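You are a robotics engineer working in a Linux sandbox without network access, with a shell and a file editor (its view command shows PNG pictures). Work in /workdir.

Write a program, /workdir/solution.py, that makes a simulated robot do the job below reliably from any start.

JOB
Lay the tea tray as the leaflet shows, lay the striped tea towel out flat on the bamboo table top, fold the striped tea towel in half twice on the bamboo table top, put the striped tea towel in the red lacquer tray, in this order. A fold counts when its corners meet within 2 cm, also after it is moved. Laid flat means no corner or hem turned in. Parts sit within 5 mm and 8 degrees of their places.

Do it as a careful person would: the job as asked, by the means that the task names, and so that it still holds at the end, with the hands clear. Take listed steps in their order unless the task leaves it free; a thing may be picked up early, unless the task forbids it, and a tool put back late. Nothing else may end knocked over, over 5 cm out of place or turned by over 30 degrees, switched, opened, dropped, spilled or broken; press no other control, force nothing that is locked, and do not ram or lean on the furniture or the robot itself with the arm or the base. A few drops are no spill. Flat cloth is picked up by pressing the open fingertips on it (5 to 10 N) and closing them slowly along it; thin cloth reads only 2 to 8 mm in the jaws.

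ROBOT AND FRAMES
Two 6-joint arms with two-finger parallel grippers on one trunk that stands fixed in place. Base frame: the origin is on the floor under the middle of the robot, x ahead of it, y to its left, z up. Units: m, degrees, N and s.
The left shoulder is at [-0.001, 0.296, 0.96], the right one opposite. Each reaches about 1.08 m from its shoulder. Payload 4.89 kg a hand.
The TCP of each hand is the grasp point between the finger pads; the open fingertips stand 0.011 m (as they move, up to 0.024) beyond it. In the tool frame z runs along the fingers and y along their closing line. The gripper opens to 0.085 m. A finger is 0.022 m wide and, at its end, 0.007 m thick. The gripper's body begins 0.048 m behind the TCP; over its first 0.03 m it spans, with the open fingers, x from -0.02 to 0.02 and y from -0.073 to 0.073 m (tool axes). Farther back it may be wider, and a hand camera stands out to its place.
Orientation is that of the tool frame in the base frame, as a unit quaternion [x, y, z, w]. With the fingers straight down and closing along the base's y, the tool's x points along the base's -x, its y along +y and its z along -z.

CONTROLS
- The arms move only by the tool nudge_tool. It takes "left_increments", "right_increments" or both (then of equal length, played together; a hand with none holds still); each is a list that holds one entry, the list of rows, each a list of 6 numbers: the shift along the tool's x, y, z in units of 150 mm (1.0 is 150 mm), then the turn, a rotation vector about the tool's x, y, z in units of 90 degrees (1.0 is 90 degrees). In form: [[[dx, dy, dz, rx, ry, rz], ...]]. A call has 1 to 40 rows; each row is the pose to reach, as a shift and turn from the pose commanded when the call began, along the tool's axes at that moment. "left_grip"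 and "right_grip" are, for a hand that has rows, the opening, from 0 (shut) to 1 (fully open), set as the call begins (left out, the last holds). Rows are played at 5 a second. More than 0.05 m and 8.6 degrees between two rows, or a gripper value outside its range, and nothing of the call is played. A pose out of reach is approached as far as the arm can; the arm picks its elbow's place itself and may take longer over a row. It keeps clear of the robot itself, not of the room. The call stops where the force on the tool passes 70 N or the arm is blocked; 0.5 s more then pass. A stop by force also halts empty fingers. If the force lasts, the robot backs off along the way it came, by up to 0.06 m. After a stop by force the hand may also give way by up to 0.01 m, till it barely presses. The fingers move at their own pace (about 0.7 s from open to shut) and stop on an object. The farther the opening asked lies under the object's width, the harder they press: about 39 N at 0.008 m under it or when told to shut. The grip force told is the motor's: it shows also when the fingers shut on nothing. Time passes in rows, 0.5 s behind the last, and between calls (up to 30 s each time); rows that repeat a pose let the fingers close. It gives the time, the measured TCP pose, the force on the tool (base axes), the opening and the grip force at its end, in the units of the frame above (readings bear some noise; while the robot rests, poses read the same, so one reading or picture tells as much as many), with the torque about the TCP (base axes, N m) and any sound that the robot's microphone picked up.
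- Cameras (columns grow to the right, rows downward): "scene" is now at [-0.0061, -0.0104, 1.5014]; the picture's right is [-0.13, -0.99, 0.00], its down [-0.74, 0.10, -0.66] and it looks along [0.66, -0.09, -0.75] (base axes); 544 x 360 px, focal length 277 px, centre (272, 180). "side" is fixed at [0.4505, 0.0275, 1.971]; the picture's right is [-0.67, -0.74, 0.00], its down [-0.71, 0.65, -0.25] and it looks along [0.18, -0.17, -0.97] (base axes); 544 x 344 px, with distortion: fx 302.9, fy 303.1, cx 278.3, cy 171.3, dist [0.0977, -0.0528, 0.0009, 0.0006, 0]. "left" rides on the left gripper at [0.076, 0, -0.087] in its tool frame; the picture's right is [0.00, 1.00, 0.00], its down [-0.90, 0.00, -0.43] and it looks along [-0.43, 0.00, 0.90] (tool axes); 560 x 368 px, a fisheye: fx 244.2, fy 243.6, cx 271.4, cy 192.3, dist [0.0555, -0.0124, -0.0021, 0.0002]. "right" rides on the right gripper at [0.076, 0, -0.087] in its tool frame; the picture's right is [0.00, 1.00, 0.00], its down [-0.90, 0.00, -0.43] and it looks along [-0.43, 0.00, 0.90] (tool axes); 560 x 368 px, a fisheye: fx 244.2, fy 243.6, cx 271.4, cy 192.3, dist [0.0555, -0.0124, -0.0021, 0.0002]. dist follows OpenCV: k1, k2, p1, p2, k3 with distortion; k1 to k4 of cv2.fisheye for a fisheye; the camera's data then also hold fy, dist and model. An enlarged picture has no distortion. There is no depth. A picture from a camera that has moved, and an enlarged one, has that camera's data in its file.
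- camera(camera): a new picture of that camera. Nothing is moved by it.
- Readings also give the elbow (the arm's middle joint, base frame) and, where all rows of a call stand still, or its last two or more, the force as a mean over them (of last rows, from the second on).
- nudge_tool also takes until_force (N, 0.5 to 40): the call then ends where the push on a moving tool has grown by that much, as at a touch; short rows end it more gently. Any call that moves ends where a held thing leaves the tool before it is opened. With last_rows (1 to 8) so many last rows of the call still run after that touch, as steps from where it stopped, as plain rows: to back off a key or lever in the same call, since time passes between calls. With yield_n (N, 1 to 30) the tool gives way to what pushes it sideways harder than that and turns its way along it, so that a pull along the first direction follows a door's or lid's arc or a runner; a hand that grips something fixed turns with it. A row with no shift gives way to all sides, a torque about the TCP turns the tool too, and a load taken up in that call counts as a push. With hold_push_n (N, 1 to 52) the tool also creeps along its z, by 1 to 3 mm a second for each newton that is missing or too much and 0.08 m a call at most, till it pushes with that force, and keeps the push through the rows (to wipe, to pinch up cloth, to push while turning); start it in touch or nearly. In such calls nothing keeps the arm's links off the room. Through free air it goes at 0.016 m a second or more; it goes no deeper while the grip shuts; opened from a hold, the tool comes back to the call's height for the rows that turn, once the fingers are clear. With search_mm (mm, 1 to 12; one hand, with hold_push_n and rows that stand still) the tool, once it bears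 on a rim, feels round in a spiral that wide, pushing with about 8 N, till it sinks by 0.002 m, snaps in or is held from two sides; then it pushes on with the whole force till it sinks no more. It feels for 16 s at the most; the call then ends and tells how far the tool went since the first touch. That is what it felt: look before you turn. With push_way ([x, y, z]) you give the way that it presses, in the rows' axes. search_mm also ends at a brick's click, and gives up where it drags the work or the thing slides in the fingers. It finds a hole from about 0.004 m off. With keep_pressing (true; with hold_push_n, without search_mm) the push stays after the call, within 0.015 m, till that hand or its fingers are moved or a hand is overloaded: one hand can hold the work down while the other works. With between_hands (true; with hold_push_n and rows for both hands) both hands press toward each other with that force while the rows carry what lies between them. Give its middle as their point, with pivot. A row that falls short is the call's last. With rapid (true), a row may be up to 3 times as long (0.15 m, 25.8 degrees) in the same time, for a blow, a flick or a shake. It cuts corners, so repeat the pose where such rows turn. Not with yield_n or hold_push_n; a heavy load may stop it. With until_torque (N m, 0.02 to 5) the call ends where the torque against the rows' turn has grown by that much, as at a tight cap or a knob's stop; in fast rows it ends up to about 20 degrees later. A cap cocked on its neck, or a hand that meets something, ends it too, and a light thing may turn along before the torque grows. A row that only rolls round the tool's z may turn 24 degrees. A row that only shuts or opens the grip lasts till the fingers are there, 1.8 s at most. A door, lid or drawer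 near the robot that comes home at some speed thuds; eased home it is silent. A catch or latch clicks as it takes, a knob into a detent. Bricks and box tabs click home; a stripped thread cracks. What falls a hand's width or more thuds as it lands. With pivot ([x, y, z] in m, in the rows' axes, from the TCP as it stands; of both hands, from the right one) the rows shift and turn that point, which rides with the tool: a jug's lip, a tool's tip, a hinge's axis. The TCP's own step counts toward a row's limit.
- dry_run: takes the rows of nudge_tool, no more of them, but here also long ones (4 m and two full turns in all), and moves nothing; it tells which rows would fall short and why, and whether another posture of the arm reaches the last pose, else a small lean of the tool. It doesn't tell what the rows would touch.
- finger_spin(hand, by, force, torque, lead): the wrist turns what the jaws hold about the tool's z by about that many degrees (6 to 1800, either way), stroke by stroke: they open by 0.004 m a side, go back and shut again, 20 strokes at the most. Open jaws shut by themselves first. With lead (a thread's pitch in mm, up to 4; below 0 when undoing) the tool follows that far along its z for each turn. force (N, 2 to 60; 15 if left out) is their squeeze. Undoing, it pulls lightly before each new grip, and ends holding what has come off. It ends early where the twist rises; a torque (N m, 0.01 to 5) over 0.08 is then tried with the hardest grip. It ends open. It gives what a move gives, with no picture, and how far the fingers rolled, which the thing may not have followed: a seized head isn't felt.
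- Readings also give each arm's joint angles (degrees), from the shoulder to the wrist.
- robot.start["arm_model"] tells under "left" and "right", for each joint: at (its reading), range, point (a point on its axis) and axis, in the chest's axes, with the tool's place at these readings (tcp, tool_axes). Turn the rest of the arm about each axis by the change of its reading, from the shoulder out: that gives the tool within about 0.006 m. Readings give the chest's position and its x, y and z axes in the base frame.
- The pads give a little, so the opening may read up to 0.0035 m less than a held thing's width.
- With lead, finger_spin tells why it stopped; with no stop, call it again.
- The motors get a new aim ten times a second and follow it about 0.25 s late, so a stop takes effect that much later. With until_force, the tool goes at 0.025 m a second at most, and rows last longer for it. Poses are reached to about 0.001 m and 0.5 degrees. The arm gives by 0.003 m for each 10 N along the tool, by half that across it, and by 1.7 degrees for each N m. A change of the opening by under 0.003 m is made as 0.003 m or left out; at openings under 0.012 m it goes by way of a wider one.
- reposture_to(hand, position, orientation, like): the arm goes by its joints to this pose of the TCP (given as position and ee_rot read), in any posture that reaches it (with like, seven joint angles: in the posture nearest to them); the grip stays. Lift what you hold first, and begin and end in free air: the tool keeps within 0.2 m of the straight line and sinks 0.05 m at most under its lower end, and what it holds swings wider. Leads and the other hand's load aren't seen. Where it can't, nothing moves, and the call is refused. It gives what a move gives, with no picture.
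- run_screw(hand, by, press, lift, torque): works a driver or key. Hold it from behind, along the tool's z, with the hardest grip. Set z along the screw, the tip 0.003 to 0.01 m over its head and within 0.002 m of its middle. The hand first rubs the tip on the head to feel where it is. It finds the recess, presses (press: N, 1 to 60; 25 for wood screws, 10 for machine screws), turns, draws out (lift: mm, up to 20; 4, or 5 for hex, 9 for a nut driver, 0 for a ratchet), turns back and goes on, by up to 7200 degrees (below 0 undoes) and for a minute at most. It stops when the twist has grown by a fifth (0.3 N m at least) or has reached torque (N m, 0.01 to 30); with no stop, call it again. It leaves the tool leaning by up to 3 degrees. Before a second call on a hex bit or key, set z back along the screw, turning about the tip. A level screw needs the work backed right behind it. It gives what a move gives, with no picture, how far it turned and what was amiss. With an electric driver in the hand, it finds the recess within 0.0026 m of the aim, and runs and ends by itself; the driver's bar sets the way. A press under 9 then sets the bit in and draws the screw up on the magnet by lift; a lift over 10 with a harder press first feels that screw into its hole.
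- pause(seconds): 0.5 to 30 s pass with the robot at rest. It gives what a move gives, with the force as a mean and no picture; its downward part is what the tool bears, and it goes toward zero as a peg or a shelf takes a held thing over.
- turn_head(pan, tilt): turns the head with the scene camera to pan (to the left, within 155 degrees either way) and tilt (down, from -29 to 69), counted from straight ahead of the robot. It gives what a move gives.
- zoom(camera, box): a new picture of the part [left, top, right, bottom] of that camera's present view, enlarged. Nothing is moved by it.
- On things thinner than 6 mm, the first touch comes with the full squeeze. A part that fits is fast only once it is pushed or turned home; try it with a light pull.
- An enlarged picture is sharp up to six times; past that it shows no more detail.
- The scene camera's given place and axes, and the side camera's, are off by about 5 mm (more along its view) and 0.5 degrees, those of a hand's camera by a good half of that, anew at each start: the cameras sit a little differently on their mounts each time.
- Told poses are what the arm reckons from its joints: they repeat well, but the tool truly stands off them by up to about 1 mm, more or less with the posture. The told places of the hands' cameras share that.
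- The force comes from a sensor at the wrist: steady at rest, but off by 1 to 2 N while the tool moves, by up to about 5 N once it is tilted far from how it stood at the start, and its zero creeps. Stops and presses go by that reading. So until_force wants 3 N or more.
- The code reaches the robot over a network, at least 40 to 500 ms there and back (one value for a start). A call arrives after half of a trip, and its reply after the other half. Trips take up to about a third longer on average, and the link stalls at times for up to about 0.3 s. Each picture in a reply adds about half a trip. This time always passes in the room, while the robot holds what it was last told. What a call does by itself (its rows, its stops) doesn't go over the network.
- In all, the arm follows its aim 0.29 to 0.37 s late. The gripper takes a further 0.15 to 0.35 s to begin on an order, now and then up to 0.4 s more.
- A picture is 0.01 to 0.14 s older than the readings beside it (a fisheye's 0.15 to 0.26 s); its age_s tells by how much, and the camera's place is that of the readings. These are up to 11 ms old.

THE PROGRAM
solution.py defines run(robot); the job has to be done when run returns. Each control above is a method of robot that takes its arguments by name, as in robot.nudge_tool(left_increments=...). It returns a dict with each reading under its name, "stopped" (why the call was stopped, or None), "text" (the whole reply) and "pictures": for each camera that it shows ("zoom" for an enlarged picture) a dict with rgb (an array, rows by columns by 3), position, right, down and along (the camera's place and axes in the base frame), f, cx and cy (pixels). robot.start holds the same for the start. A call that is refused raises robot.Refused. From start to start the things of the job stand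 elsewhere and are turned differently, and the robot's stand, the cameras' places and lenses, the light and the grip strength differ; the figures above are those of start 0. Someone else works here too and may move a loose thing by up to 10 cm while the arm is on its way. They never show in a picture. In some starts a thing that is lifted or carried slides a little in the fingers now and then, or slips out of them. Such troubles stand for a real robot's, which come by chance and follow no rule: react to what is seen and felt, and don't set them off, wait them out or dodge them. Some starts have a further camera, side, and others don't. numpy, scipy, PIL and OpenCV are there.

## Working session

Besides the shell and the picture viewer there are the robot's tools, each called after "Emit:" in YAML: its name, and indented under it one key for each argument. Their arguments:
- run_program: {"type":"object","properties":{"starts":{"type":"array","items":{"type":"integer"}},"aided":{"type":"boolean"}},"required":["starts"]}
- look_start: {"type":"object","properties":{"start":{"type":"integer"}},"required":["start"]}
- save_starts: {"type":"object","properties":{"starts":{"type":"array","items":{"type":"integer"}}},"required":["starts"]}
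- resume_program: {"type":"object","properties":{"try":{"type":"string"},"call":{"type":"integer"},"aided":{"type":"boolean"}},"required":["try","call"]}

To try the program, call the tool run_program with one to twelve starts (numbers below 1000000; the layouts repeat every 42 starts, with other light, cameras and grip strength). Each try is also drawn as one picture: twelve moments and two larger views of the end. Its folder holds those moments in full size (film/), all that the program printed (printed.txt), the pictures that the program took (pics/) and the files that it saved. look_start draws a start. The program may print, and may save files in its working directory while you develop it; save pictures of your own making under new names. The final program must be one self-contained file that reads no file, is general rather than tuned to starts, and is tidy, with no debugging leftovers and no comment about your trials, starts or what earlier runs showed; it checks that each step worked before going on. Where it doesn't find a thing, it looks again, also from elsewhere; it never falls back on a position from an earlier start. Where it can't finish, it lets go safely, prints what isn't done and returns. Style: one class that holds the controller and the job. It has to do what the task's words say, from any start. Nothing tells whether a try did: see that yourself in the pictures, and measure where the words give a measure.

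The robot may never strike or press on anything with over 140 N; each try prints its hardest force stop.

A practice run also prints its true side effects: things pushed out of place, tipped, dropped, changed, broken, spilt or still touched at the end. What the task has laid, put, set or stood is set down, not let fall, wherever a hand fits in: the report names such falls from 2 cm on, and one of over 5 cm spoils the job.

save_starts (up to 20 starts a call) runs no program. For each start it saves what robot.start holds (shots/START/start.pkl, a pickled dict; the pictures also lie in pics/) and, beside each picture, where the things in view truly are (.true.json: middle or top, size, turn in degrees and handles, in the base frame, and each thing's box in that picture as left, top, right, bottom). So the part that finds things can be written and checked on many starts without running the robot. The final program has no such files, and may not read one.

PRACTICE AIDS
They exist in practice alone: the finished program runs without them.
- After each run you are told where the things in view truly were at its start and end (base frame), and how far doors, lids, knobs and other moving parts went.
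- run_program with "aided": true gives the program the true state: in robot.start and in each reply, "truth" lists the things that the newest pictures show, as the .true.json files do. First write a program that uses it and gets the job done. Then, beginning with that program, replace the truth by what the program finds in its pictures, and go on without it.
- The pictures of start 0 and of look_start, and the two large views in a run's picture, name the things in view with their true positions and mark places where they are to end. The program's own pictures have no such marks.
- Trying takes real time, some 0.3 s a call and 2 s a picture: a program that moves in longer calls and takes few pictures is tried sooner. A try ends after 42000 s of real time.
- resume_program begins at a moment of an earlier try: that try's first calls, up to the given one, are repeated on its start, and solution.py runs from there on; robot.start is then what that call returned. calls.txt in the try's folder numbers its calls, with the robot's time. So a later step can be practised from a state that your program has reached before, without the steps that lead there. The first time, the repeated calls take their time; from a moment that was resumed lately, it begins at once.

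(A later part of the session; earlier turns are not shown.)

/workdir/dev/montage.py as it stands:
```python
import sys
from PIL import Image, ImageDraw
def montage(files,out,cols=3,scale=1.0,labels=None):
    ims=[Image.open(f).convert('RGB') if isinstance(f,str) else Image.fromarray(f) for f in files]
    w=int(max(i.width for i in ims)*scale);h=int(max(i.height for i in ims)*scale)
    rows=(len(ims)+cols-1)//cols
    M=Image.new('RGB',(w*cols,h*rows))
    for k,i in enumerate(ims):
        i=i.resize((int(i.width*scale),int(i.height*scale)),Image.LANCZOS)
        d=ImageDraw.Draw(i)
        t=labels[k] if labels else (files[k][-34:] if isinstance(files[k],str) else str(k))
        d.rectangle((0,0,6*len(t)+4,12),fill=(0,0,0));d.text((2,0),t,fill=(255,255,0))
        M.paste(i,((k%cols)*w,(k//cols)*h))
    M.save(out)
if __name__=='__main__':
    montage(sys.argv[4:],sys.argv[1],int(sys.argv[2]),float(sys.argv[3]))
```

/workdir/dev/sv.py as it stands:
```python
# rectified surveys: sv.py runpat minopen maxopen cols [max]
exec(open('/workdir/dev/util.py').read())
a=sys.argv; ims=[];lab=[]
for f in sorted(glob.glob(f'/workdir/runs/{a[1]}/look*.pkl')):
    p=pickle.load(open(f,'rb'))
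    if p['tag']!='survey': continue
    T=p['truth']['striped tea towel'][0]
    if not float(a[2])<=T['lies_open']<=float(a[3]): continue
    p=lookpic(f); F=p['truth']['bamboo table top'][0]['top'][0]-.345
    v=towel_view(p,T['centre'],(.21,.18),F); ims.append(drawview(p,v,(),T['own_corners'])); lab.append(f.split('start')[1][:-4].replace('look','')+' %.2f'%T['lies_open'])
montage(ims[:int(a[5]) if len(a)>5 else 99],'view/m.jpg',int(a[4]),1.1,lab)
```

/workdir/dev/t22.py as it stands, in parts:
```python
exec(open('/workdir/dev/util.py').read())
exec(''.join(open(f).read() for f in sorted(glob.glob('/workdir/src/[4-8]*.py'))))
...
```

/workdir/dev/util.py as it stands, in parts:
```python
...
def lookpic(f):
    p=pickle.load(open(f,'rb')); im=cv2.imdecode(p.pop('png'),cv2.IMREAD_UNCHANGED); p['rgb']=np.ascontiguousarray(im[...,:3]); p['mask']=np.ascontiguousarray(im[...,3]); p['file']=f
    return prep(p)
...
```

Emit:
run_program:
  starts: [0,1,3,4,5,6,7,8,9,13,17,21]
  aided: true

```text
start 0: the program ran to its end; ended at 294 s after 117 calls; force stops 0; side effects: tea towel on the floor; picture: runs/013_start0/film.png
truly, at the start (base frame, m): clay teapot middle [0.616, -0.486, 0.767], turned -85.0 degrees; teapot lid middle [0.533, -0.4, 0.754], turned -167.0 degrees; small tea cup middle [0.576, -0.161, 0.756], turned -163.0 degrees; small tea cup middle [0.538, -0.291, 0.756], turned 76.0 degrees; small tea cup middle [0.773, -0.27, 0.756], turned 49.0 degrees; striped tea towel middle [0.71, -0.042, 0.76], its own corners [[0.745, 0.074, 0.741], [0.672, -0.015, 0.742], [0.694, -0.168, 0.741], [0.753, 0.017, 0.758]], 23% lying open; bamboo table top top [0.834, -0.12, 0.74], turned -90.0 degrees; towel tray top [0.635, 0.181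, 0.744], turned -89.0 degrees; red lacquer tray middle [0.635, 0.181, 0.749], turned -89.0 degrees
truly, at the end (base frame, m): clay teapot middle [0.785, -0.494, 0.785], turned -90.0 degrees; teapot lid middle [0.785, -0.495, 0.82], turned -166.0 degrees; small tea cup middle [0.751, -0.356, 0.774], turned -163.0 degrees; small tea cup middle [0.751, -0.418, 0.774], turned 76.0 degrees; small tea cup middle [0.81, -0.387, 0.774], turned 50.0 degrees; striped tea towel middle [0.461, -0.189, 0.018], its own corners [[0.496, -0.186, 0.001], [0.442, -0.166, 0.001], [0.366, -0.158, 0.003], [0.414, -0.316, 0.001]], 21% lying open; bamboo table top top [0.834, -0.12, 0.74], turned -90.0 degrees; towel tray top [0.635, 0.181, 0.744], turned -89.0 degrees; red lacquer tray middle [0.635, 0.181, 0.749], turned -89.0 degrees

start 1: the program ran to its end; ended at 491 s after 226 calls; force stops 0; side effects: none; picture: runs/013_start1/film.png
truly, at the start (base frame, m): clay teapot middle [0.612, -0.509, 0.767], turned -91.0 degrees; teapot lid middle [0.52, -0.518, 0.754], turned 174.0 degrees; small tea cup middle [0.673, -0.272, 0.756], turned -68.0 degrees; small tea cup middle [0.524, -0.298, 0.756], turned -47.0 degrees; small tea cup middle [0.536, -0.39, 0.756], turned 178.0 degrees; striped tea towel middle [0.709, -0.121, 0.761], its own corners [[0.694, -0.012, 0.741], [0.674, -0.132, 0.741], [0.745, -0.236, 0.741], [0.816, -0.028, 0.752]], 24% lying open; bamboo table top top [0.784, -0.12, 0.74], turned -90.0 degrees; towel tray top [0.742, 0.211, 0.744], turned -95.0 degrees; tea tray middle [0.734, -0.435, 0.751], turned -90.0 degrees; red lacquer tray middle [0.742, 0.211, 0.749], turned -95.0 degrees
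truly, at the end (base frame, m): clay teapot middle [0.733, -0.494, 0.785], turned -90.0 degrees; teapot lid middle [0.734, -0.494, 0.82], turned 174.0 degrees; small tea cup middle [0.759, -0.387, 0.774], turned -69.0 degrees; small tea cup middle [0.701, -0.355, 0.774], turned -47.0 degrees; small tea cup middle [0.701, -0.418, 0.774], turned 179.0 degrees; striped tea towel middle [0.78, 0.185, 0.759], its own corners [[0.853, 0.26, 0.754], [0.818, 0.229, 0.748], [0.883, 0.154, 0.759], [0.861, 0.1, 0.758]], 23% lying open; bamboo table top top [0.784, -0.12, 0.74], turned -90.0 degrees; towel tray top [0.742, 0.211, 0.744], turned -95.0 degrees; red lacquer tray middle [0.742, 0.211, 0.749], turned -95.0 degrees; tea tray middle [0.734, -0.435, 0.751], turned -90.0 degrees

start 3: the program ran to its end; ended at 581 s after 239 calls; force stops 0; side effects: none; picture: runs/013_start3/film.png
truly, at the start (base frame, m): clay teapot middle [0.504, -0.56, 0.767], turned -89.0 degrees; teapot lid middle [0.438, -0.346, 0.754], turned 131.0 degrees; small tea cup middle [0.512, -0.445, 0.756], turned 67.0 degrees; small tea cup middle [0.432, -0.44, 0.756], turned -9.0 degrees; small tea cup middle [0.501, -0.226, 0.756], turned 33.0 degrees; striped tea towel middle [0.705, -0.121, 0.763], its own corners [[0.72, -0.003, 0.741], [0.67, -0.123, 0.741], [0.677, -0.247, 0.741], [0.837, -0.104, 0.741]], 26% lying open; towel tray top [0.545, 0.129, 0.744], turned -88.0 degrees; red lacquer tray middle [0.545, 0.129, 0.749], turned -88.0 degrees
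truly, at the end (base frame, m): clay teapot middle [0.685, -0.545, 0.785], turned -90.0 degrees; teapot lid middle [0.684, -0.545, 0.82], turned 131.0 degrees; small tea cup middle [0.71, -0.437, 0.774], turned 66.0 degrees; small tea cup middle [0.65, -0.467, 0.774], turned -11.0 degrees; small tea cup middle [0.652, -0.406, 0.774], turned 32.0 degrees; striped tea towel middle [0.569, 0.107, 0.753], its own corners [[0.609, 0.229, 0.749], [0.625, 0.192, 0.745], [0.688, -0.006, 0.741], [0.655, 0.141, 0.752]], 31% lying open; bamboo table top top [0.734, -0.17, 0.74], turned -90.0 degrees; towel tray top [0.545, 0.129, 0.744], turned -88.0 degrees; red lacquer tray middle [0.545, 0.129, 0.749], turned -88.0 degrees; tea tray middle [0.684, -0.485, 0.751], turned -90.0 degrees

start 4: the program ran to its end; ended at 349 s after 158 calls; force stops 0; side effects: tea towel on the floor; picture: runs/013_start4/film.png
truly, at the start (base frame, m): clay teapot middle [0.586, -0.478, 0.767], turned -97.0 degrees; teapot lid middle [0.485, -0.519, 0.754], turned 23.0 degrees; small tea cup middle [0.546, -0.186, 0.756], turned 105.0 degrees; small tea cup middle [0.608, -0.259, 0.756], turned -179.0 degrees; small tea cup middle [0.708, -0.261, 0.756], turned -96.0 degrees; striped tea towel middle [0.73, -0.127, 0.762], its own corners [[0.754, -0.006, 0.741], [0.693, -0.126, 0.741], [0.723, -0.236, 0.741], [0.776, -0.078, 0.764]], 21% lying open; bamboo table top top [0.784, -0.12, 0.74], turned -90.0 degrees; towel tray top [0.718, 0.2, 0.744], turned -95.0 degrees; red lacquer tray middle [0.718, 0.2, 0.749], turned -95.0 degrees; tea tray middle [0.734, -0.435, 0.751], turned -90.0 degrees
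truly, at the end (base frame, m): clay teapot middle [0.735, -0.494, 0.785], turned -89.0 degrees; teapot lid middle [0.736, -0.495, 0.82], turned 23.0 degrees; small tea cup middle [0.702, -0.356, 0.774], turned 105.0 degrees; small tea cup middle [0.7, -0.418, 0.774], turned -180.0 degrees; small tea cup middle [0.761, -0.388, 0.774], turned -95.0 degrees; striped tea towel middle [0.423, -0.094, 0.013], its own corners [[0.524, -0.154, 0.015], [0.328, -0.062, 0.022], [0.38, -0.242, 0.001], [0.373, 0.039, 0.014]], 33% lying open; bamboo table top top [0.784, -0.12, 0.74], turned -90.0 degrees; towel tray top [0.718, 0.2, 0.744], turned -95.0 degrees; red lacquer tray middle [0.718, 0.2, 0.749], turned -95.0 degrees; leaflet middle [0.959, -0.284, 0.873], turned -79.0 degrees

start 5: the program ran to its end; ended at 576 s after 265 calls; force stops 0; side effects: none; picture: runs/013_start5/film.png
truly, at the start (base frame, m): clay teapot middle [0.679, -0.547, 0.767], turned 61.0 degrees; teapot lid middle [0.572, -0.613, 0.754], turned 145.0 degrees; small tea cup middle [0.552, -0.524, 0.756], turned 69.0 degrees; small tea cup middle [0.609, -0.358, 0.756], turned 66.0 degrees; small tea cup middle [0.712, -0.301, 0.756], turned 77.0 degrees; striped tea towel middle [0.787, -0.189, 0.76], its own corners [[0.755, -0.068, 0.741], [0.753, -0.191, 0.741], [0.815, -0.295, 0.741], [0.907, -0.181, 0.741]], 24% lying open; bamboo table top top [0.884, -0.22, 0.74], turned -90.0 degrees; towel tray top [0.781, 0.077, 0.744], turned -109.0 degrees; red lacquer tray middle [0.781, 0.077, 0.749], turned -109.0 degrees
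truly, at the end (base frame, m): clay teapot middle [0.834, -0.594, 0.785], turned -90.0 degrees; teapot lid middle [0.833, -0.593, 0.82], turned 145.0 degrees; small tea cup middle [0.8, -0.52, 0.774], turned 68.0 degrees; small tea cup middle [0.8, -0.456, 0.774], turned 66.0 degrees; small tea cup middle [0.86, -0.488, 0.774], turned 78.0 degrees; striped tea towel middle [0.801, 0.068, 0.758], its own corners [[0.829, 0.038, 0.745], [0.86, 0.08, 0.747], [0.878, 0.124, 0.754], [0.844, 0.079, 0.76]], 20% lying open; bamboo table top top [0.884, -0.22, 0.74], turned -90.0 degrees; towel tray top [0.781, 0.077, 0.744], turned -109.0 degrees; red lacquer tray middle [0.781, 0.077, 0.749], turned -109.0 degrees; tea tray middle [0.834, -0.535, 0.751], turned -90.0 degrees

start 6: the program ran to its end; ended at 4 s after 3 calls; force stops 0; side effects: none; picture: runs/013_start6/film.png
truly, at the start (base frame, m): clay teapot middle [0.687, -0.609, 0.767], turned 62.0 degrees; teapot lid middle [0.559, -0.62, 0.754], turned -34.0 degrees; small tea cup middle [0.581, -0.49, 0.756], turned -111.0 degrees; small tea cup middle [0.666, -0.449, 0.756], turned 121.0 degrees; small tea cup middle [0.772, -0.358, 0.756], turned 86.0 degrees; striped tea towel middle [0.81, -0.229, 0.762], its own corners [[0.774, -0.117, 0.741], [0.774, -0.245, 0.741], [0.854, -0.331, 0.741], [0.926, -0.161, 0.751]], 25% lying open; bamboo table top top [0.884, -0.22, 0.74], turned -90.0 degrees; towel tray top [0.725, 0.075, 0.744], turned -86.0 degrees; red lacquer tray middle [0.725, 0.075, 0.749], turned -86.0 degrees
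truly, at the end (base frame, m): clay teapot middle [0.687, -0.609, 0.767], turned 62.0 degrees; teapot lid middle [0.559, -0.62, 0.754], turned -34.0 degrees; small tea cup middle [0.581, -0.49, 0.756], turned -111.0 degrees; small tea cup middle [0.666, -0.449, 0.756], turned 121.0 degrees; small tea cup middle [0.772, -0.358, 0.756], turned 86.0 degrees; striped tea towel middle [0.81, -0.229, 0.762], its own corners [[0.774, -0.117, 0.741], [0.774, -0.245, 0.741], [0.854, -0.331, 0.741], [0.926, -0.161, 0.751]], 25% lying open; bamboo table top top [0.884, -0.22, 0.74], turned -90.0 degrees; towel tray top [0.725, 0.075, 0.744], turned -86.0 degrees; red lacquer tray middle [0.725, 0.075, 0.749], turned -86.0 degrees

start 7: the program ran to its end; ended at 476 s after 223 calls; force stops 0; side effects: none; picture: runs/013_start7/film.png
truly, at the start (base frame, m): clay teapot middle [0.611, -0.482, 0.767], turned -93.0 degrees; teapot lid middle [0.523, -0.516, 0.754], turned 176.0 degrees; small tea cup middle [0.523, -0.408, 0.756], turned 121.0 degrees; small tea cup middle [0.594, -0.199, 0.756], turned -47.0 degrees; small tea cup middle [0.571, -0.313, 0.756], turned -130.0 degrees; striped tea towel middle [0.741, -0.169, 0.759], its own corners [[0.749, -0.056, 0.741], [0.702, -0.162, 0.741], [0.732, -0.285, 0.741], [0.846, -0.081, 0.741]], 27% lying open; bamboo table top top [0.784, -0.12, 0.74], turned -90.0 degrees; towel tray top [0.665, 0.193, 0.744], turned -81.0 degrees; red lacquer tray middle [0.665, 0.193, 0.749], turned -81.0 degrees; tea tray middle [0.734, -0.435, 0.751], turned -90.0 degrees
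truly, at the end (base frame, m): clay teapot middle [0.734, -0.495, 0.785], turned -90.0 degrees; teapot lid middle [0.735, -0.494, 0.82], turned 176.0 degrees; small tea cup middle [0.7, -0.419, 0.774], turned 121.0 degrees; small tea cup middle [0.701, -0.357, 0.774], turned -47.0 degrees; small tea cup middle [0.76, -0.388, 0.774], turned -130.0 degrees; striped tea towel middle [0.754, 0.06, 0.759], its own corners [[0.663, 0.135, 0.745], [0.743, 0.117, 0.751], [0.712, 0.128, 0.745], [0.71, 0.152, 0.745]], 21% lying open; bamboo table top top [0.784, -0.12, 0.74], turned -90.0 degrees; towel tray top [0.747, 0.028, 0.744], turned -8.0 degrees; red lacquer tray middle [0.747, 0.028, 0.749], turned -8.0 degrees; tea tray middle [0.734, -0.435, 0.751], turned -90.0 degrees; leaflet middle [0.997, -0.247, 0.873], turned -88.0 degrees

start 8: the program ran to its end; ended at 296 s after 162 calls; force stops 0; side effects: none; picture: runs/013_start8/film.png
truly, at the start (base frame, m): clay teapot middle [0.593, -0.569, 0.767], turned -103.0 degrees; teapot lid middle [0.478, -0.639, 0.754], turned 170.0 degrees; small tea cup middle [0.502, -0.568, 0.756], turned -91.0 degrees; small tea cup middle [0.572, -0.383, 0.756], turned -13.0 degrees; small tea cup middle [0.5, -0.295, 0.756], turned -27.0 degrees; striped tea towel middle [0.749, -0.217, 0.761], its own corners [[0.777, -0.1, 0.741], [0.714, -0.203, 0.741], [0.746, -0.324, 0.741], [0.808, -0.193, 0.769]], 22% lying open; bamboo table top top [0.784, -0.22, 0.74], turned -90.0 degrees; towel tray top [0.585, 0.105, 0.744], turned -95.0 degrees; red lacquer tray middle [0.585, 0.105, 0.749], turned -95.0 degrees
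truly, at the end (base frame, m): clay teapot middle [0.735, -0.596, 0.785], turned -90.0 degrees; teapot lid middle [0.737, -0.596, 0.82], turned 169.0 degrees; small tea cup middle [0.7, -0.518, 0.774], turned -92.0 degrees; small tea cup middle [0.76, -0.488, 0.774], turned -19.0 degrees; small tea cup middle [0.576, -0.318, 0.756], turned -29.0 degrees; striped tea towel middle [0.749, -0.217, 0.761], its own corners [[0.777, -0.1, 0.741], [0.714, -0.203, 0.741], [0.746, -0.324, 0.741], [0.808, -0.193, 0.769]], 22% lying open; bamboo table top top [0.784, -0.22, 0.74], turned -90.0 degrees; towel tray top [0.585, 0.105, 0.744], turned -95.0 degrees; tea tray middle [0.734, -0.535, 0.751], turned -90.0 degrees; leaflet middle [0.949, -0.404, 0.873], turned -85.0 degrees; red lacquer tray middle [0.585, 0.105, 0.749], turned -95.0 degrees

start 9: the program ran to its end; ended at 537 s after 237 calls; force stops 0; side effects: none; picture: runs/013_start9/film.png
truly, at the start (base frame, m): clay teapot middle [0.602, -0.446, 0.767], turned -84.0 degrees; teapot lid middle [0.516, -0.447, 0.754], turned -68.0 degrees; small tea cup middle [0.49, -0.362, 0.756], turned -81.0 degrees; small tea cup middle [0.643, -0.216, 0.756], turned 89.0 degrees; small tea cup middle [0.526, -0.222, 0.756], turned -35.0 degrees; striped tea towel middle [0.667, -0.064, 0.761], its own corners [[0.662, 0.049, 0.741], [0.632, -0.071, 0.741], [0.688, -0.179, 0.741], [0.764, 0.015, 0.774]], 23% lying open; bamboo table top top [0.784, -0.12, 0.74], turned -90.0 degrees; towel tray top [0.696, 0.198, 0.744], turned -98.0 degrees; red lacquer tray middle [0.696, 0.198, 0.749], turned -98.0 degrees; tea tray middle [0.734, -0.435, 0.751], turned -90.0 degrees
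truly, at the end (base frame, m): clay teapot middle [0.735, -0.496, 0.785], turned -90.0 degrees; teapot lid middle [0.735, -0.496, 0.82], turned -68.0 degrees; small tea cup middle [0.701, -0.419, 0.774], turned -81.0 degrees; small tea cup middle [0.76, -0.39, 0.774], turned 88.0 degrees; small tea cup middle [0.7, -0.356, 0.774], turned -36.0 degrees; striped tea towel middle [0.723, 0.189, 0.757], its own corners [[0.817, 0.256, 0.745], [0.763, 0.267, 0.745], [0.806, 0.215, 0.745], [0.816, 0.236, 0.745]], 21% lying open; bamboo table top top [0.784, -0.12, 0.74], turned -90.0 degrees; towel tray top [0.696, 0.198, 0.744], turned -98.0 degrees; red lacquer tray middle [0.696, 0.198, 0.749], turned -98.0 degrees; tea tray middle [0.734, -0.435, 0.751], turned -90.0 degrees

start 13: the program ran to its end; ended at 501 s after 225 calls; force stops 0; side effects: none; picture: runs/013_start13/film.png
truly, at the start (base frame, m): clay teapot middle [0.546, -0.538, 0.767], turned -94.0 degrees; teapot lid middle [0.448, -0.578, 0.754], turned 37.0 degrees; small tea cup middle [0.445, -0.483, 0.756], turned 44.0 degrees; small tea cup middle [0.558, -0.32, 0.756], turned -103.0 degrees; small tea cup middle [0.47, -0.365, 0.756], turned -71.0 degrees; striped tea towel middle [0.715, -0.18, 0.762], its own corners [[0.69, -0.063, 0.741], [0.679, -0.193, 0.741], [0.737, -0.295, 0.741], [0.78, -0.136, 0.782]], 22% lying open; bamboo table top top [0.734, -0.17, 0.74], turned -90.0 degrees; towel tray top [0.619, 0.125, 0.744], turned -114.0 degrees; red lacquer tray middle [0.619, 0.125, 0.749], turned -114.0 degrees; tea tray middle [0.684, -0.485, 0.751], turned -90.0 degrees
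truly, at the end (base frame, m): clay teapot middle [0.685, -0.545, 0.785], turned -90.0 degrees; teapot lid middle [0.685, -0.545, 0.82], turned 37.0 degrees; small tea cup middle [0.65, -0.469, 0.774], turned 43.0 degrees; small tea cup middle [0.71, -0.439, 0.774], turned -103.0 degrees; small tea cup middle [0.652, -0.406, 0.774], turned -72.0 degrees; striped tea towel middle [0.639, 0.11, 0.756], its own corners [[0.729, 0.119, 0.757], [0.731, 0.176, 0.745], [0.75, 0.133, 0.746], [0.714, 0.094, 0.758]], 25% lying open; bamboo table top top [0.734, -0.17, 0.74], turned -90.0 degrees; towel tray top [0.619, 0.125, 0.744], turned -114.0 degrees; red lacquer tray middle [0.619, 0.125, 0.749], turned -114.0 degrees; tea tray middle [0.684, -0.485, 0.751], turned -90.0 degrees

start 17: the program ran to its end; ended at 512 s after 199 calls; force stops 0; side effects: none; picture: runs/013_start17/film.png
truly, at the start (base frame, m): clay teapot middle [0.679, -0.556, 0.767], turned -101.0 degrees; teapot lid middle [0.583, -0.567, 0.754], turned 85.0 degrees; small tea cup middle [0.581, -0.428, 0.756], turned 78.0 degrees; small tea cup middle [0.705, -0.418, 0.756], turned 106.0 degrees; small tea cup middle [0.616, -0.323, 0.756], turned -90.0 degrees; striped tea towel middle [0.746, -0.121, 0.76], its own corners [[0.762, -0.004, 0.741], [0.703, -0.107, 0.742], [0.754, -0.238, 0.741], [0.842, -0.033, 0.76]], 23% lying open; bamboo table top top [0.884, -0.17, 0.74], turned -90.0 degrees; towel tray top [0.793, 0.146, 0.744], turned -102.0 degrees; red lacquer tray middle [0.793, 0.146, 0.749], turned -102.0 degrees; tea tray middle [0.834, -0.485, 0.751], turned -90.0 degrees
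truly, at the end (base frame, m): clay teapot middle [0.835, -0.545, 0.785], turned -90.0 degrees; teapot lid middle [0.835, -0.546, 0.82], turned 85.0 degrees; small tea cup middle [0.8, -0.469, 0.774], turned 78.0 degrees; small tea cup middle [0.861, -0.438, 0.774], turned 106.0 degrees; small tea cup middle [0.802, -0.407, 0.774], turned -90.0 degrees; striped tea towel middle [0.72, -0.131, 0.744], its own corners [[0.558, -0.054, 0.741], [0.906, -0.093, 0.741], [0.882, -0.046, 0.741], [0.535, -0.08, 0.741]], 50% lying open; bamboo table top top [0.884, -0.17, 0.74], turned -90.0 degrees; towel tray top [0.793, 0.146, 0.744], turned -102.0 degrees; red lacquer tray middle [0.793, 0.146, 0.749], turned -102.0 degrees; tea tray middle [0.834, -0.485, 0.751], turned -90.0 degrees

start 21: the program ran to its end; ended at 581 s after 251 calls; force stops 0; side effects: none; picture: runs/013_start21/film.png
truly, at the start (base frame, m): clay teapot middle [0.506, -0.584, 0.767], turned -85.0 degrees; teapot lid middle [0.388, -0.628, 0.754], turned -165.0 degrees; small tea cup middle [0.395, -0.541, 0.756], turned -163.0 degrees; small tea cup middle [0.419, -0.425, 0.756], turned 107.0 degrees; small tea cup middle [0.521, -0.302, 0.756], turned -112.0 degrees; striped tea towel middle [0.554, -0.164, 0.76], its own corners [[0.585, -0.063, 0.741], [0.518, -0.161, 0.741], [0.548, -0.278, 0.741], [0.66, -0.086, 0.741]], 23% lying open; bamboo table top top [0.684, -0.22, 0.74], turned -90.0 degrees; towel tray top [0.555, 0.069, 0.744], turned -98.0 degrees; red lacquer tray middle [0.555, 0.069, 0.749], turned -98.0 degrees; tea tray middle [0.634, -0.535, 0.751], turned -90.0 degrees; leaflet middle [0.843, -0.333, 0.873], turned -84.0 degrees
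truly, at the end (base frame, m): clay teapot middle [0.634, -0.594, 0.785], turned -90.0 degrees; teapot lid middle [0.633, -0.593, 0.82], turned -150.0 degrees; small tea cup middle [0.66, -0.486, 0.774], turned -164.0 degrees; small tea cup middle [0.601, -0.518, 0.774], turned 115.0 degrees; small tea cup middle [0.601, -0.457, 0.774], turned -83.0 degrees; striped tea towel middle [0.58, 0.054, 0.758], its own corners [[0.639, 0.107, 0.745], [0.674, 0.109, 0.75], [0.679, 0.09, 0.761], [0.624, 0.072, 0.751]], 20% lying open; bamboo table top top [0.684, -0.22, 0.74], turned -90.0 degrees; towel tray top [0.555, 0.069, 0.744], turned -98.0 degrees; red lacquer tray middle [0.555, 0.069, 0.749], turned -98.0 degrees; tea tray middle [0.634, -0.535, 0.751], turned -90.0 degrees
```

```bash
cd /workdir; python3 dev/sum.py 013 | sed "s/'//g"
```

```text
== 013_start0  {corner: 0.042, fold: 0.042, hands: (left, right), carry: 0.06, attempts: 5} [117|293s|966
   97  open 0.23  False ([104, 212, 145, 192], 0.0163) area 0.223
   117  p4.0/3.2 ENDS t332 ! the towels corner is no longer there. open 0.21  False None area 0.000
   END  ValueError: zero-size array to reduction operation maximum which has no identity
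== 013_start1  {corner: 0.054, fold: 0.042, hands: [left], carry: 0.08, attempts: 5} [226|491s|2738
   97  open 0.24  False ([93, 233, 179, 155], 0.0263) area 0.236
   127  p3.6/3.6 ENDS t329 p10.8 t245 open 0.73  False ([328, 290, 328, 186], 0.0164) area 0.725
   144  p6.7/3.6 t262 FAR open 0.86  False ([318, 270, 317, 297], 0.0272) area 0.861
   163  p3.1/10.3 t260 NEAR open 0.87  False ([312, 295, 315, 295], 0.0138) area 0.881
   182  p2.4/3.1 t263 NEAR open 0.79  False ([285, 297, 283, 296], 0.0134) area 0.801
   195  p2.4/2.4 open 0.46 FOLD1 25 74  False ([331, 149, 333, 144], 0.0315) area 0.907
   208  p2.9/4.3 open 0.28 FOLD2 115[ 54 112  17]  False ([189, 189, 184, 139], 0.0192) area 1.159
   226  p10.1 open 0.23 FOLD2 160[ 65 160  11]  False ([189, 200, 133, 142], 0.034) area 0.985
   END  RuntimeError: the towel came to lie untidily in the tray
== 013_start3  {corner: 0.042, fold: 0.042, hands: (left, right), carry: 0.06, attempts: 5} [239|581s|3245
   109  open 0.26  False ([109, 220, 205, 154], 0.0182) area 0.248
   139  p4.0/2.7 ENDS t368 p2.7 t230 open 0.77  False ([343, 264, 254, 295], 0.0263) area 0.783
   158  p2.7/2.7 t258 NEAR open 0.91  False ([326, 292, 323, 299], 0.0039) area 0.917
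   177  p3.6/2.4 t262 NEAR open 0.83  False ([296, 294, 295, 300], 0.0025) area 0.839
   196  p4.8/6.0 t263 NEAR open 0.76  False ([252, 296, 294, 298], 0.0053) area 0.775
   209  p5.2/2.0 open 0.4 FOLD1 11 12  False ([290, 143, 292, 148], 0.0107) area 0.813
   222  p4.4/3.6 open 0.34 FOLD2 234[ 49 229   6]  False ([203, 245, 164, 165], 0.0202) area 1.322
   239  p5.6/6.8 open 0.31 FOLD2 248[ 79 235  11]  False ([188, 278, 163, 163], 0.0267) area 1.263
   END  RuntimeError: the towel came to lie untidily in the tray
== 013_start4  {corner: 0.042, fold: 0.06, hands: (left, right), carry: 0.08, attempts: 5} [158|349s|1854
   97  open 0.21  False ([113, 191, 144, 167], 0.0217) area 0.208
   126  p2.8/7.7 ENDS t318 p5.9 ! the towel is not in the fingers. open 0.2  False None area 0.198
   142  p5.6/8.4 ENDS t183 ! the towel shows no corner. open 0.22  False ([128, 257, 82, 204], 0.0342) area 0.202
   158  p4.6/2.4 ENDS t363 ! the towel shows no corner. open 0.33  False None area 0.000
   END  ValueError: zero-size array to reduction operation maximum which has no identity
== 013_start5  {corner: 0.042, fold: 0.06, hands: [left], carry: 0.06, attempts: 5} [265|576s|3092
   131  open 0.24  False ([74, 166, 227, 202], 0.0319) area 0.225
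   151  p2.4/3.2 ENDS t330 ! the towels corner is no longer there. open 0.47  False ([209, 147, 206, 371], 0.02) area 0.425
   171  p2.0/2.4 ENDS t361 ! the towels corner is no longer there. open 0.51  False ([266, 202, 133, 444], 0.0618) area 0.448
   191  p2.8/2.0 ENDS t373 ! the towels corner is no longer there. open 0.47  False ([248, 98, 229, 424], 0.0125) area 0.400
   221  p2.4/2.0 ENDS t368 p1.6 t261 open 0.8  False ([266, 275, 322, 296], 0.0283) area 0.801
   234  p3.6/4.4 open 0.41 FOLD1 32 52  False ([301, 142, 326, 141], 0.0269) area 0.823
   247  p6.8/3.6 open 0.23 FOLD2 54[31 47 13]  False ([150, 156, 157, 161], 0.0224) area 0.913
   265  p4.0 open 0.2 FOLD2 99[49 86 15]  False ([177, 206, 116, 139], 0.0532) area 0.843
   END  RuntimeError: the towel came to lie untidily in the tray
== 013_start6  {corner: 0.054, fold: 0.042, hands: (left, right), carry: 0.06, attempts: 5} [0|0s|0
   END  RuntimeError: the right hand cant reach [0.74 0.46 1.07]
== 013_start7  {corner: 0.054, fold: 0.042, hands: [left], carry: 0.08, attempts: 5} [223|476s|2661
   97  open 0.27  False ([83, 254, 194, 190], 0.032) area 0.267
   113  p3.2/2.8 ENDS t238 ! the towel shows no corner. open 0.84  False ([262, 352, 261, 325], 0.0198) area 0.845
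   143  p16.8/2.8 ENDS t396 p11.2 t242 open 0.82  False ([339, 252, 299, 298], 0.0377) area 0.830
   162  p8.8/11.2 t257 NEAR open 0.84  False ([315, 286, 301, 294], 0.008) area 0.853
   179  p11.2/10.8 t262 FAR open 0.87  False ([324, 292, 312, 293], 0.0094) area 0.889
   192  p2.4/4.8 open 0.43 FOLD1 5 19  False ([326, 139, 320, 149], 0.0137) area 0.894
   205  p2.4/6.0 open 0.29 FOLD2 63[56 46 16]  False ([192, 180, 197, 147], 0.0185) area 1.178
   223  p10.8 open 0.21 FOLD2 82[80 35  6]  False ([158, 145, 171, 144], 0.0264) area 0.873
   END  RuntimeError: the towel came to lie untidily in the tray
== 013_start8  {corner: 0.054, fold: 0.06, hands: [left], carry: 0.06, attempts: 5} [162|296s|623
   END  RuntimeError: the teapot could not be set in its place
== 013_start9  {corner: 0.054, fold: 0.042, hands: [left], carry: 0.08, attempts: 5} [237|537s|3112
   97  open 0.23  False ([110, 228, 171, 158], 0.0201) area 0.232
   127  p3.6/2.9 ENDS t366 p6.7 t236 open 0.41  False ([275, 63, 245, 453], 0.0348) area 0.408
   157  p7.2/2.4 ENDS t386 p11.2 t238 open 0.76  False ([326, 248, 264, 299], 0.0411) area 0.768
   176  p10.3/3.2 t254 NEAR open 0.89  False ([333, 297, 307, 290], 0.0166) area 0.892
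   193  p2.9/10.3 t256 FAR open 0.88  False ([322, 292, 307, 294], 0.0095) area 0.882
   206  p3.2/4.3 open 0.48 FOLD1 15 40  False ([321, 148, 341, 160], 0.0232) area 0.961
   219  p2.4/2.4 open 0.29 FOLD2 71[69 50  0]  False ([191, 149, 198, 157], 0.0131) area 1.148
   237  p8.9 open 0.21 FOLD2 67[54 52  0]  False ([139, 157, 137, 162], 0.0132) area 0.855
   END  RuntimeError: the towel came to lie untidily in the tray
== 013_start13  {corner: 0.042, fold: 0.06, hands: (left, right), carry: 0.08, attempts: 5} [225|501s|2756
   97  open 0.22  False ([110, 217, 161, 160], 0.022) area 0.220
   127  p5.9/2.9 ENDS t329 p2.9 t230 open 0.73  False ([342, 278, 226, 292], 0.0274) area 0.749
   146  p2.4/3.3 t261 NEAR open 0.88  False ([306, 296, 328, 296], 0.0039) area 0.893
   163  p2.9/2.9 t261 FAR open 0.91  False ([329, 297, 330, 293], 0.0083) area 0.928
   182  p2.9/2.4 t262 NEAR open 0.92  False ([318, 298, 329, 297], 0.006) area 0.919
   195  p7.9/4.0 open 0.47 FOLD1 10 20  False ([318, 141, 358, 157], 0.0134) area 0.945
   208  p5.5/9.2 open 0.29 FOLD2 90[43 79 14]  False ([146, 226, 210, 153], 0.0538) area 1.178
   225  p9.7/12.3 open 0.25 FOLD2 85[36 82 13]  False ([120, 214, 173, 180], 0.0411) area 1.018
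   END  RuntimeError: the towel came to lie untidily in the tray
== 013_start17  {corner: 0.042, fold: 0.06, hands: (left, right), carry: 0.06, attempts: 5} [199|512s|2618
   101  open 0.23  False ([102, 245, 171, 160], 0.0244) area 0.239
   117  p6.8/4.0 ENDS t257 ! the towel shows no corner. open 0.81  False ([265, 355, 245, 321], 0.034) area 0.820
   137  p3.2/2.0 ENDS t400 ! the towels corner is no longer there. open 0.46  False ([132, 193, 241, 390], 0.0472) area 0.424
   167  p2.0/3.2 ENDS t349 p6.0 t215 open 0.68  False ([295, 230, 343, 211], 0.0327) area 0.677
   186  p4.4/4.4 t172 NEAR open 0.75  False ([327, 260, 348, 211], 0.0142) area 0.754
   199  p2.8/4.4 open 0.5 FOLD1 35 53  False None area 0.973
   END  TypeError: NoneType object is not subscriptable
== 013_start21  {corner: 0.042, fold: 0.042, hands: (left, right), carry: 0.08, attempts: 5} [251|580s|3291
   112  open 0.23  False ([112, 238, 144, 157], 0.0193) area 0.227
   142  p1.5/2.8 ENDS t192 p2.8 t253 open 0.59  False ([297, 331, 211, 201], 0.0238) area 0.587
   172  p2.8/2.5 ENDS t417 p2.8 t243 open 0.87  False ([306, 259, 360, 292], 0.0364) area 0.870
   191  p2.8/1.9 t243 NEAR open 0.93  False ([345, 295, 319, 294], 0.0092) area 0.934
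   208  p2.5/2.8 t259 FAR open 0.93  False ([322, 295, 348, 296], 0.0098) area 0.941
   221  p3.7/3.1 open 0.47 FOLD1 28 43  False ([338, 150, 342, 147], 0.0073) area 0.964
   234  p3.1/4.7 open 0.27 FOLD2 64[52 51  3]  False ([186, 158, 197, 147], 0.0163) area 1.093
   251  p7.1/10.5 open 0.2 FOLD2 62[55 37 16]  False ([127, 146, 168, 159], 0.0113) area 0.857
   END  RuntimeError: the towel came to lie untidily in the tray
```

```bash
cd /workdir; python3 dev/sv.py '013*' .72 1 7
```

```text
(no output)
```

View /workdir/view/m.jpg

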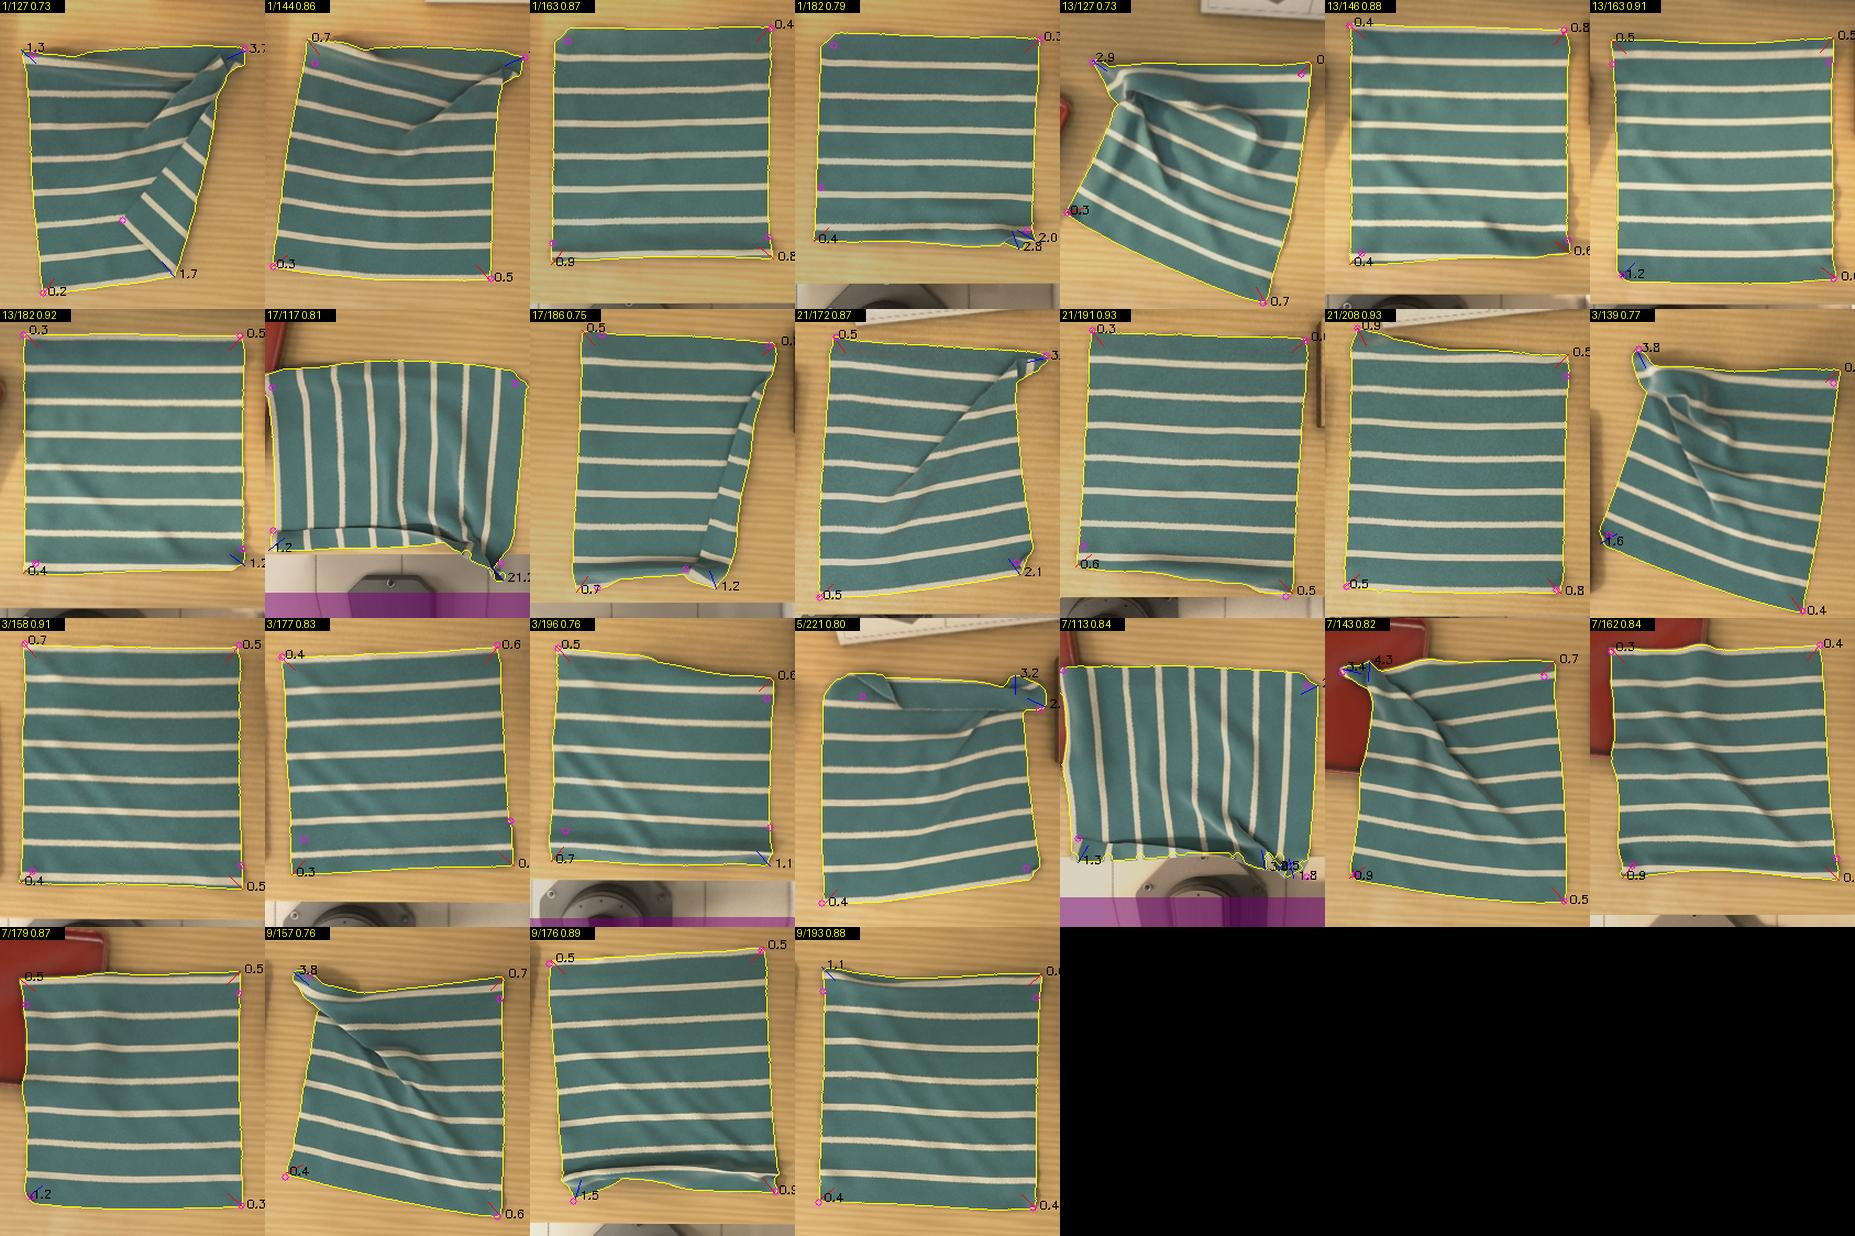

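```bash
cd /workdir; cat > dev/lk2.py <<'E'
# usage: lk2.py cols width run:lo-hi ...
exec(open('/workdir/dev/util.py').read())
a=sys.argv; w=int(a[2]); L=[]
for spec in a[3:]:
    r,g=spec.split(':'); lo,hi=map(int,(g.split('-')*2)[:2])
    L+=[lookpic(f) for f in sorted(glob.glob(f'/workdir/runs/{r.replace("_","_start")}/look*.pkl')) if lo<=int(f.split('look')[-1][:-4])<=hi]
im=lambda p:cv2.resize(p['rgb'],(w,w*p['rgb'].shape[0]//p['rgb'].shape[1]),interpolation=cv2.INTER_AREA)
montage([im(p) for p in L],'view/m.jpg',int(a[1]),1,[p['file'].split('start')[-1][:-4].replace('look','')+' '+p['tag'] for p in L])
E
python3 dev/lk2.py 6 260 013_0:103-116 013_5:137-150 013_4:103-121 013_4:146-157; grep -A14 "take_ends" runs/013_start0/log.txt | cut -c1-220
```

```text
[101|256s|628] take_ends [{'points': 'arr(415, 415, 3)', 'towel': 'arr(415, 415)', 'teal': 'arr(415, 415)', 'seen': 'arr(415, 415)'}, 0] -> None
[102|260s|673] SHORT left [0.7282, 0.0103, 1.0625, -90.0, 0.0, 0.0] [0.7273, 0.01, 1.0576, -90.1621, -0.0809, 0.0812] time_s: 259.7 | left_position: [0.7273, 0.01, 1.0576] | left_ee_rot: [0.708, 0.706, 0.0, -0.001] | lef
[102|260s|673] SHORT right [0.7282, -0.1475, 1.0625, 90.0, 0.0, 0.0] [0.7273, -0.1489, 1.0588, 89.8379, 0.2437, 0.4049] time_s: 259.7 | left_position: [0.7273, 0.01, 1.0576] | left_ee_rot: [0.708, 0.706, 0.0, -0.001] | l
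[102|260s|673] F [[-0.2, -0.4, -0.3], [-0.5, 0.2, -0.9]]
[103|260s|681] TOWEL carry [[250, 630, 311], [196, 527, 73], [232, 403, 303], [328, 591, 193]] 0.13 1.054 [0.004, 0.0025]
[104|267s|759] F [[-0.3, -3.1, 0.0], [-0.3, 2.7, -0.1]]
[105|267s|765] TOWEL carry [[253, 719, 314], [244, 528, 123], [237, 312, 306], [266, 592, 214]] 0.15 1.065 [0.004, 0.0025]
[105|267s|765] hang_taut [[0.7282, -0.0686, 1.0378], 0.4335, {'left': -90, 'right': 90}] -> 0.3321
[106|272s|819] F [[0.2, -2.3, -0.2], [-0.1, 1.9, -0.2]]
[107|272s|824] TOWEL carry [[22, 719, 44], [174, 532, 1], [8, 313, 35], [100, 592, 3]] 0.36 0.794 [0.004, 0.0025]
[107|272s|824] lay_doubled [] -> None
Spreading the towel anew: the towel's corner is no longer there.
[114|286s|951] put_towel_down [] -> None
[117|293s|966] TOWEL check0 [[11, 403, -739], [-43, 423, -739], [-119, 431, -737], [-71, 273, -739]] 0.21 0.055 [0.085, 0.0853]
[117|293s|966] SHEET False None area 0.000
--
    self.take_ends(view, attempt)
    ~~~~~~~~~~~~~~^^^^^^^^^^^^^^^
  File "solution.py", line 1459, in g
    r = f(s, *a, **k); s.tag = old
  File "solution.py", line 1242, in take_ends
    ways = ways[np.argsort(-np.ptp(line @ ways.T, axis=0))]
                            ~~~~~~^^^^^^^^^^^^^^^^^^^^^^^
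    return _methods._ptp(a, axis=axis, out=out, **kwargs)
           ~~~~~~~~~~~~~^^^^^^^^^^^^^^^^^^^^^^^^^^^^^^^^^
    umr_maximum(a, axis, None, out, keepdims),
    ~~~~~~~~~~~^^^^^^^^^^^^^^^^^^^^^^^^^^^^^^
ValueError: zero-size array to reduction operation maximum which has no identity
```

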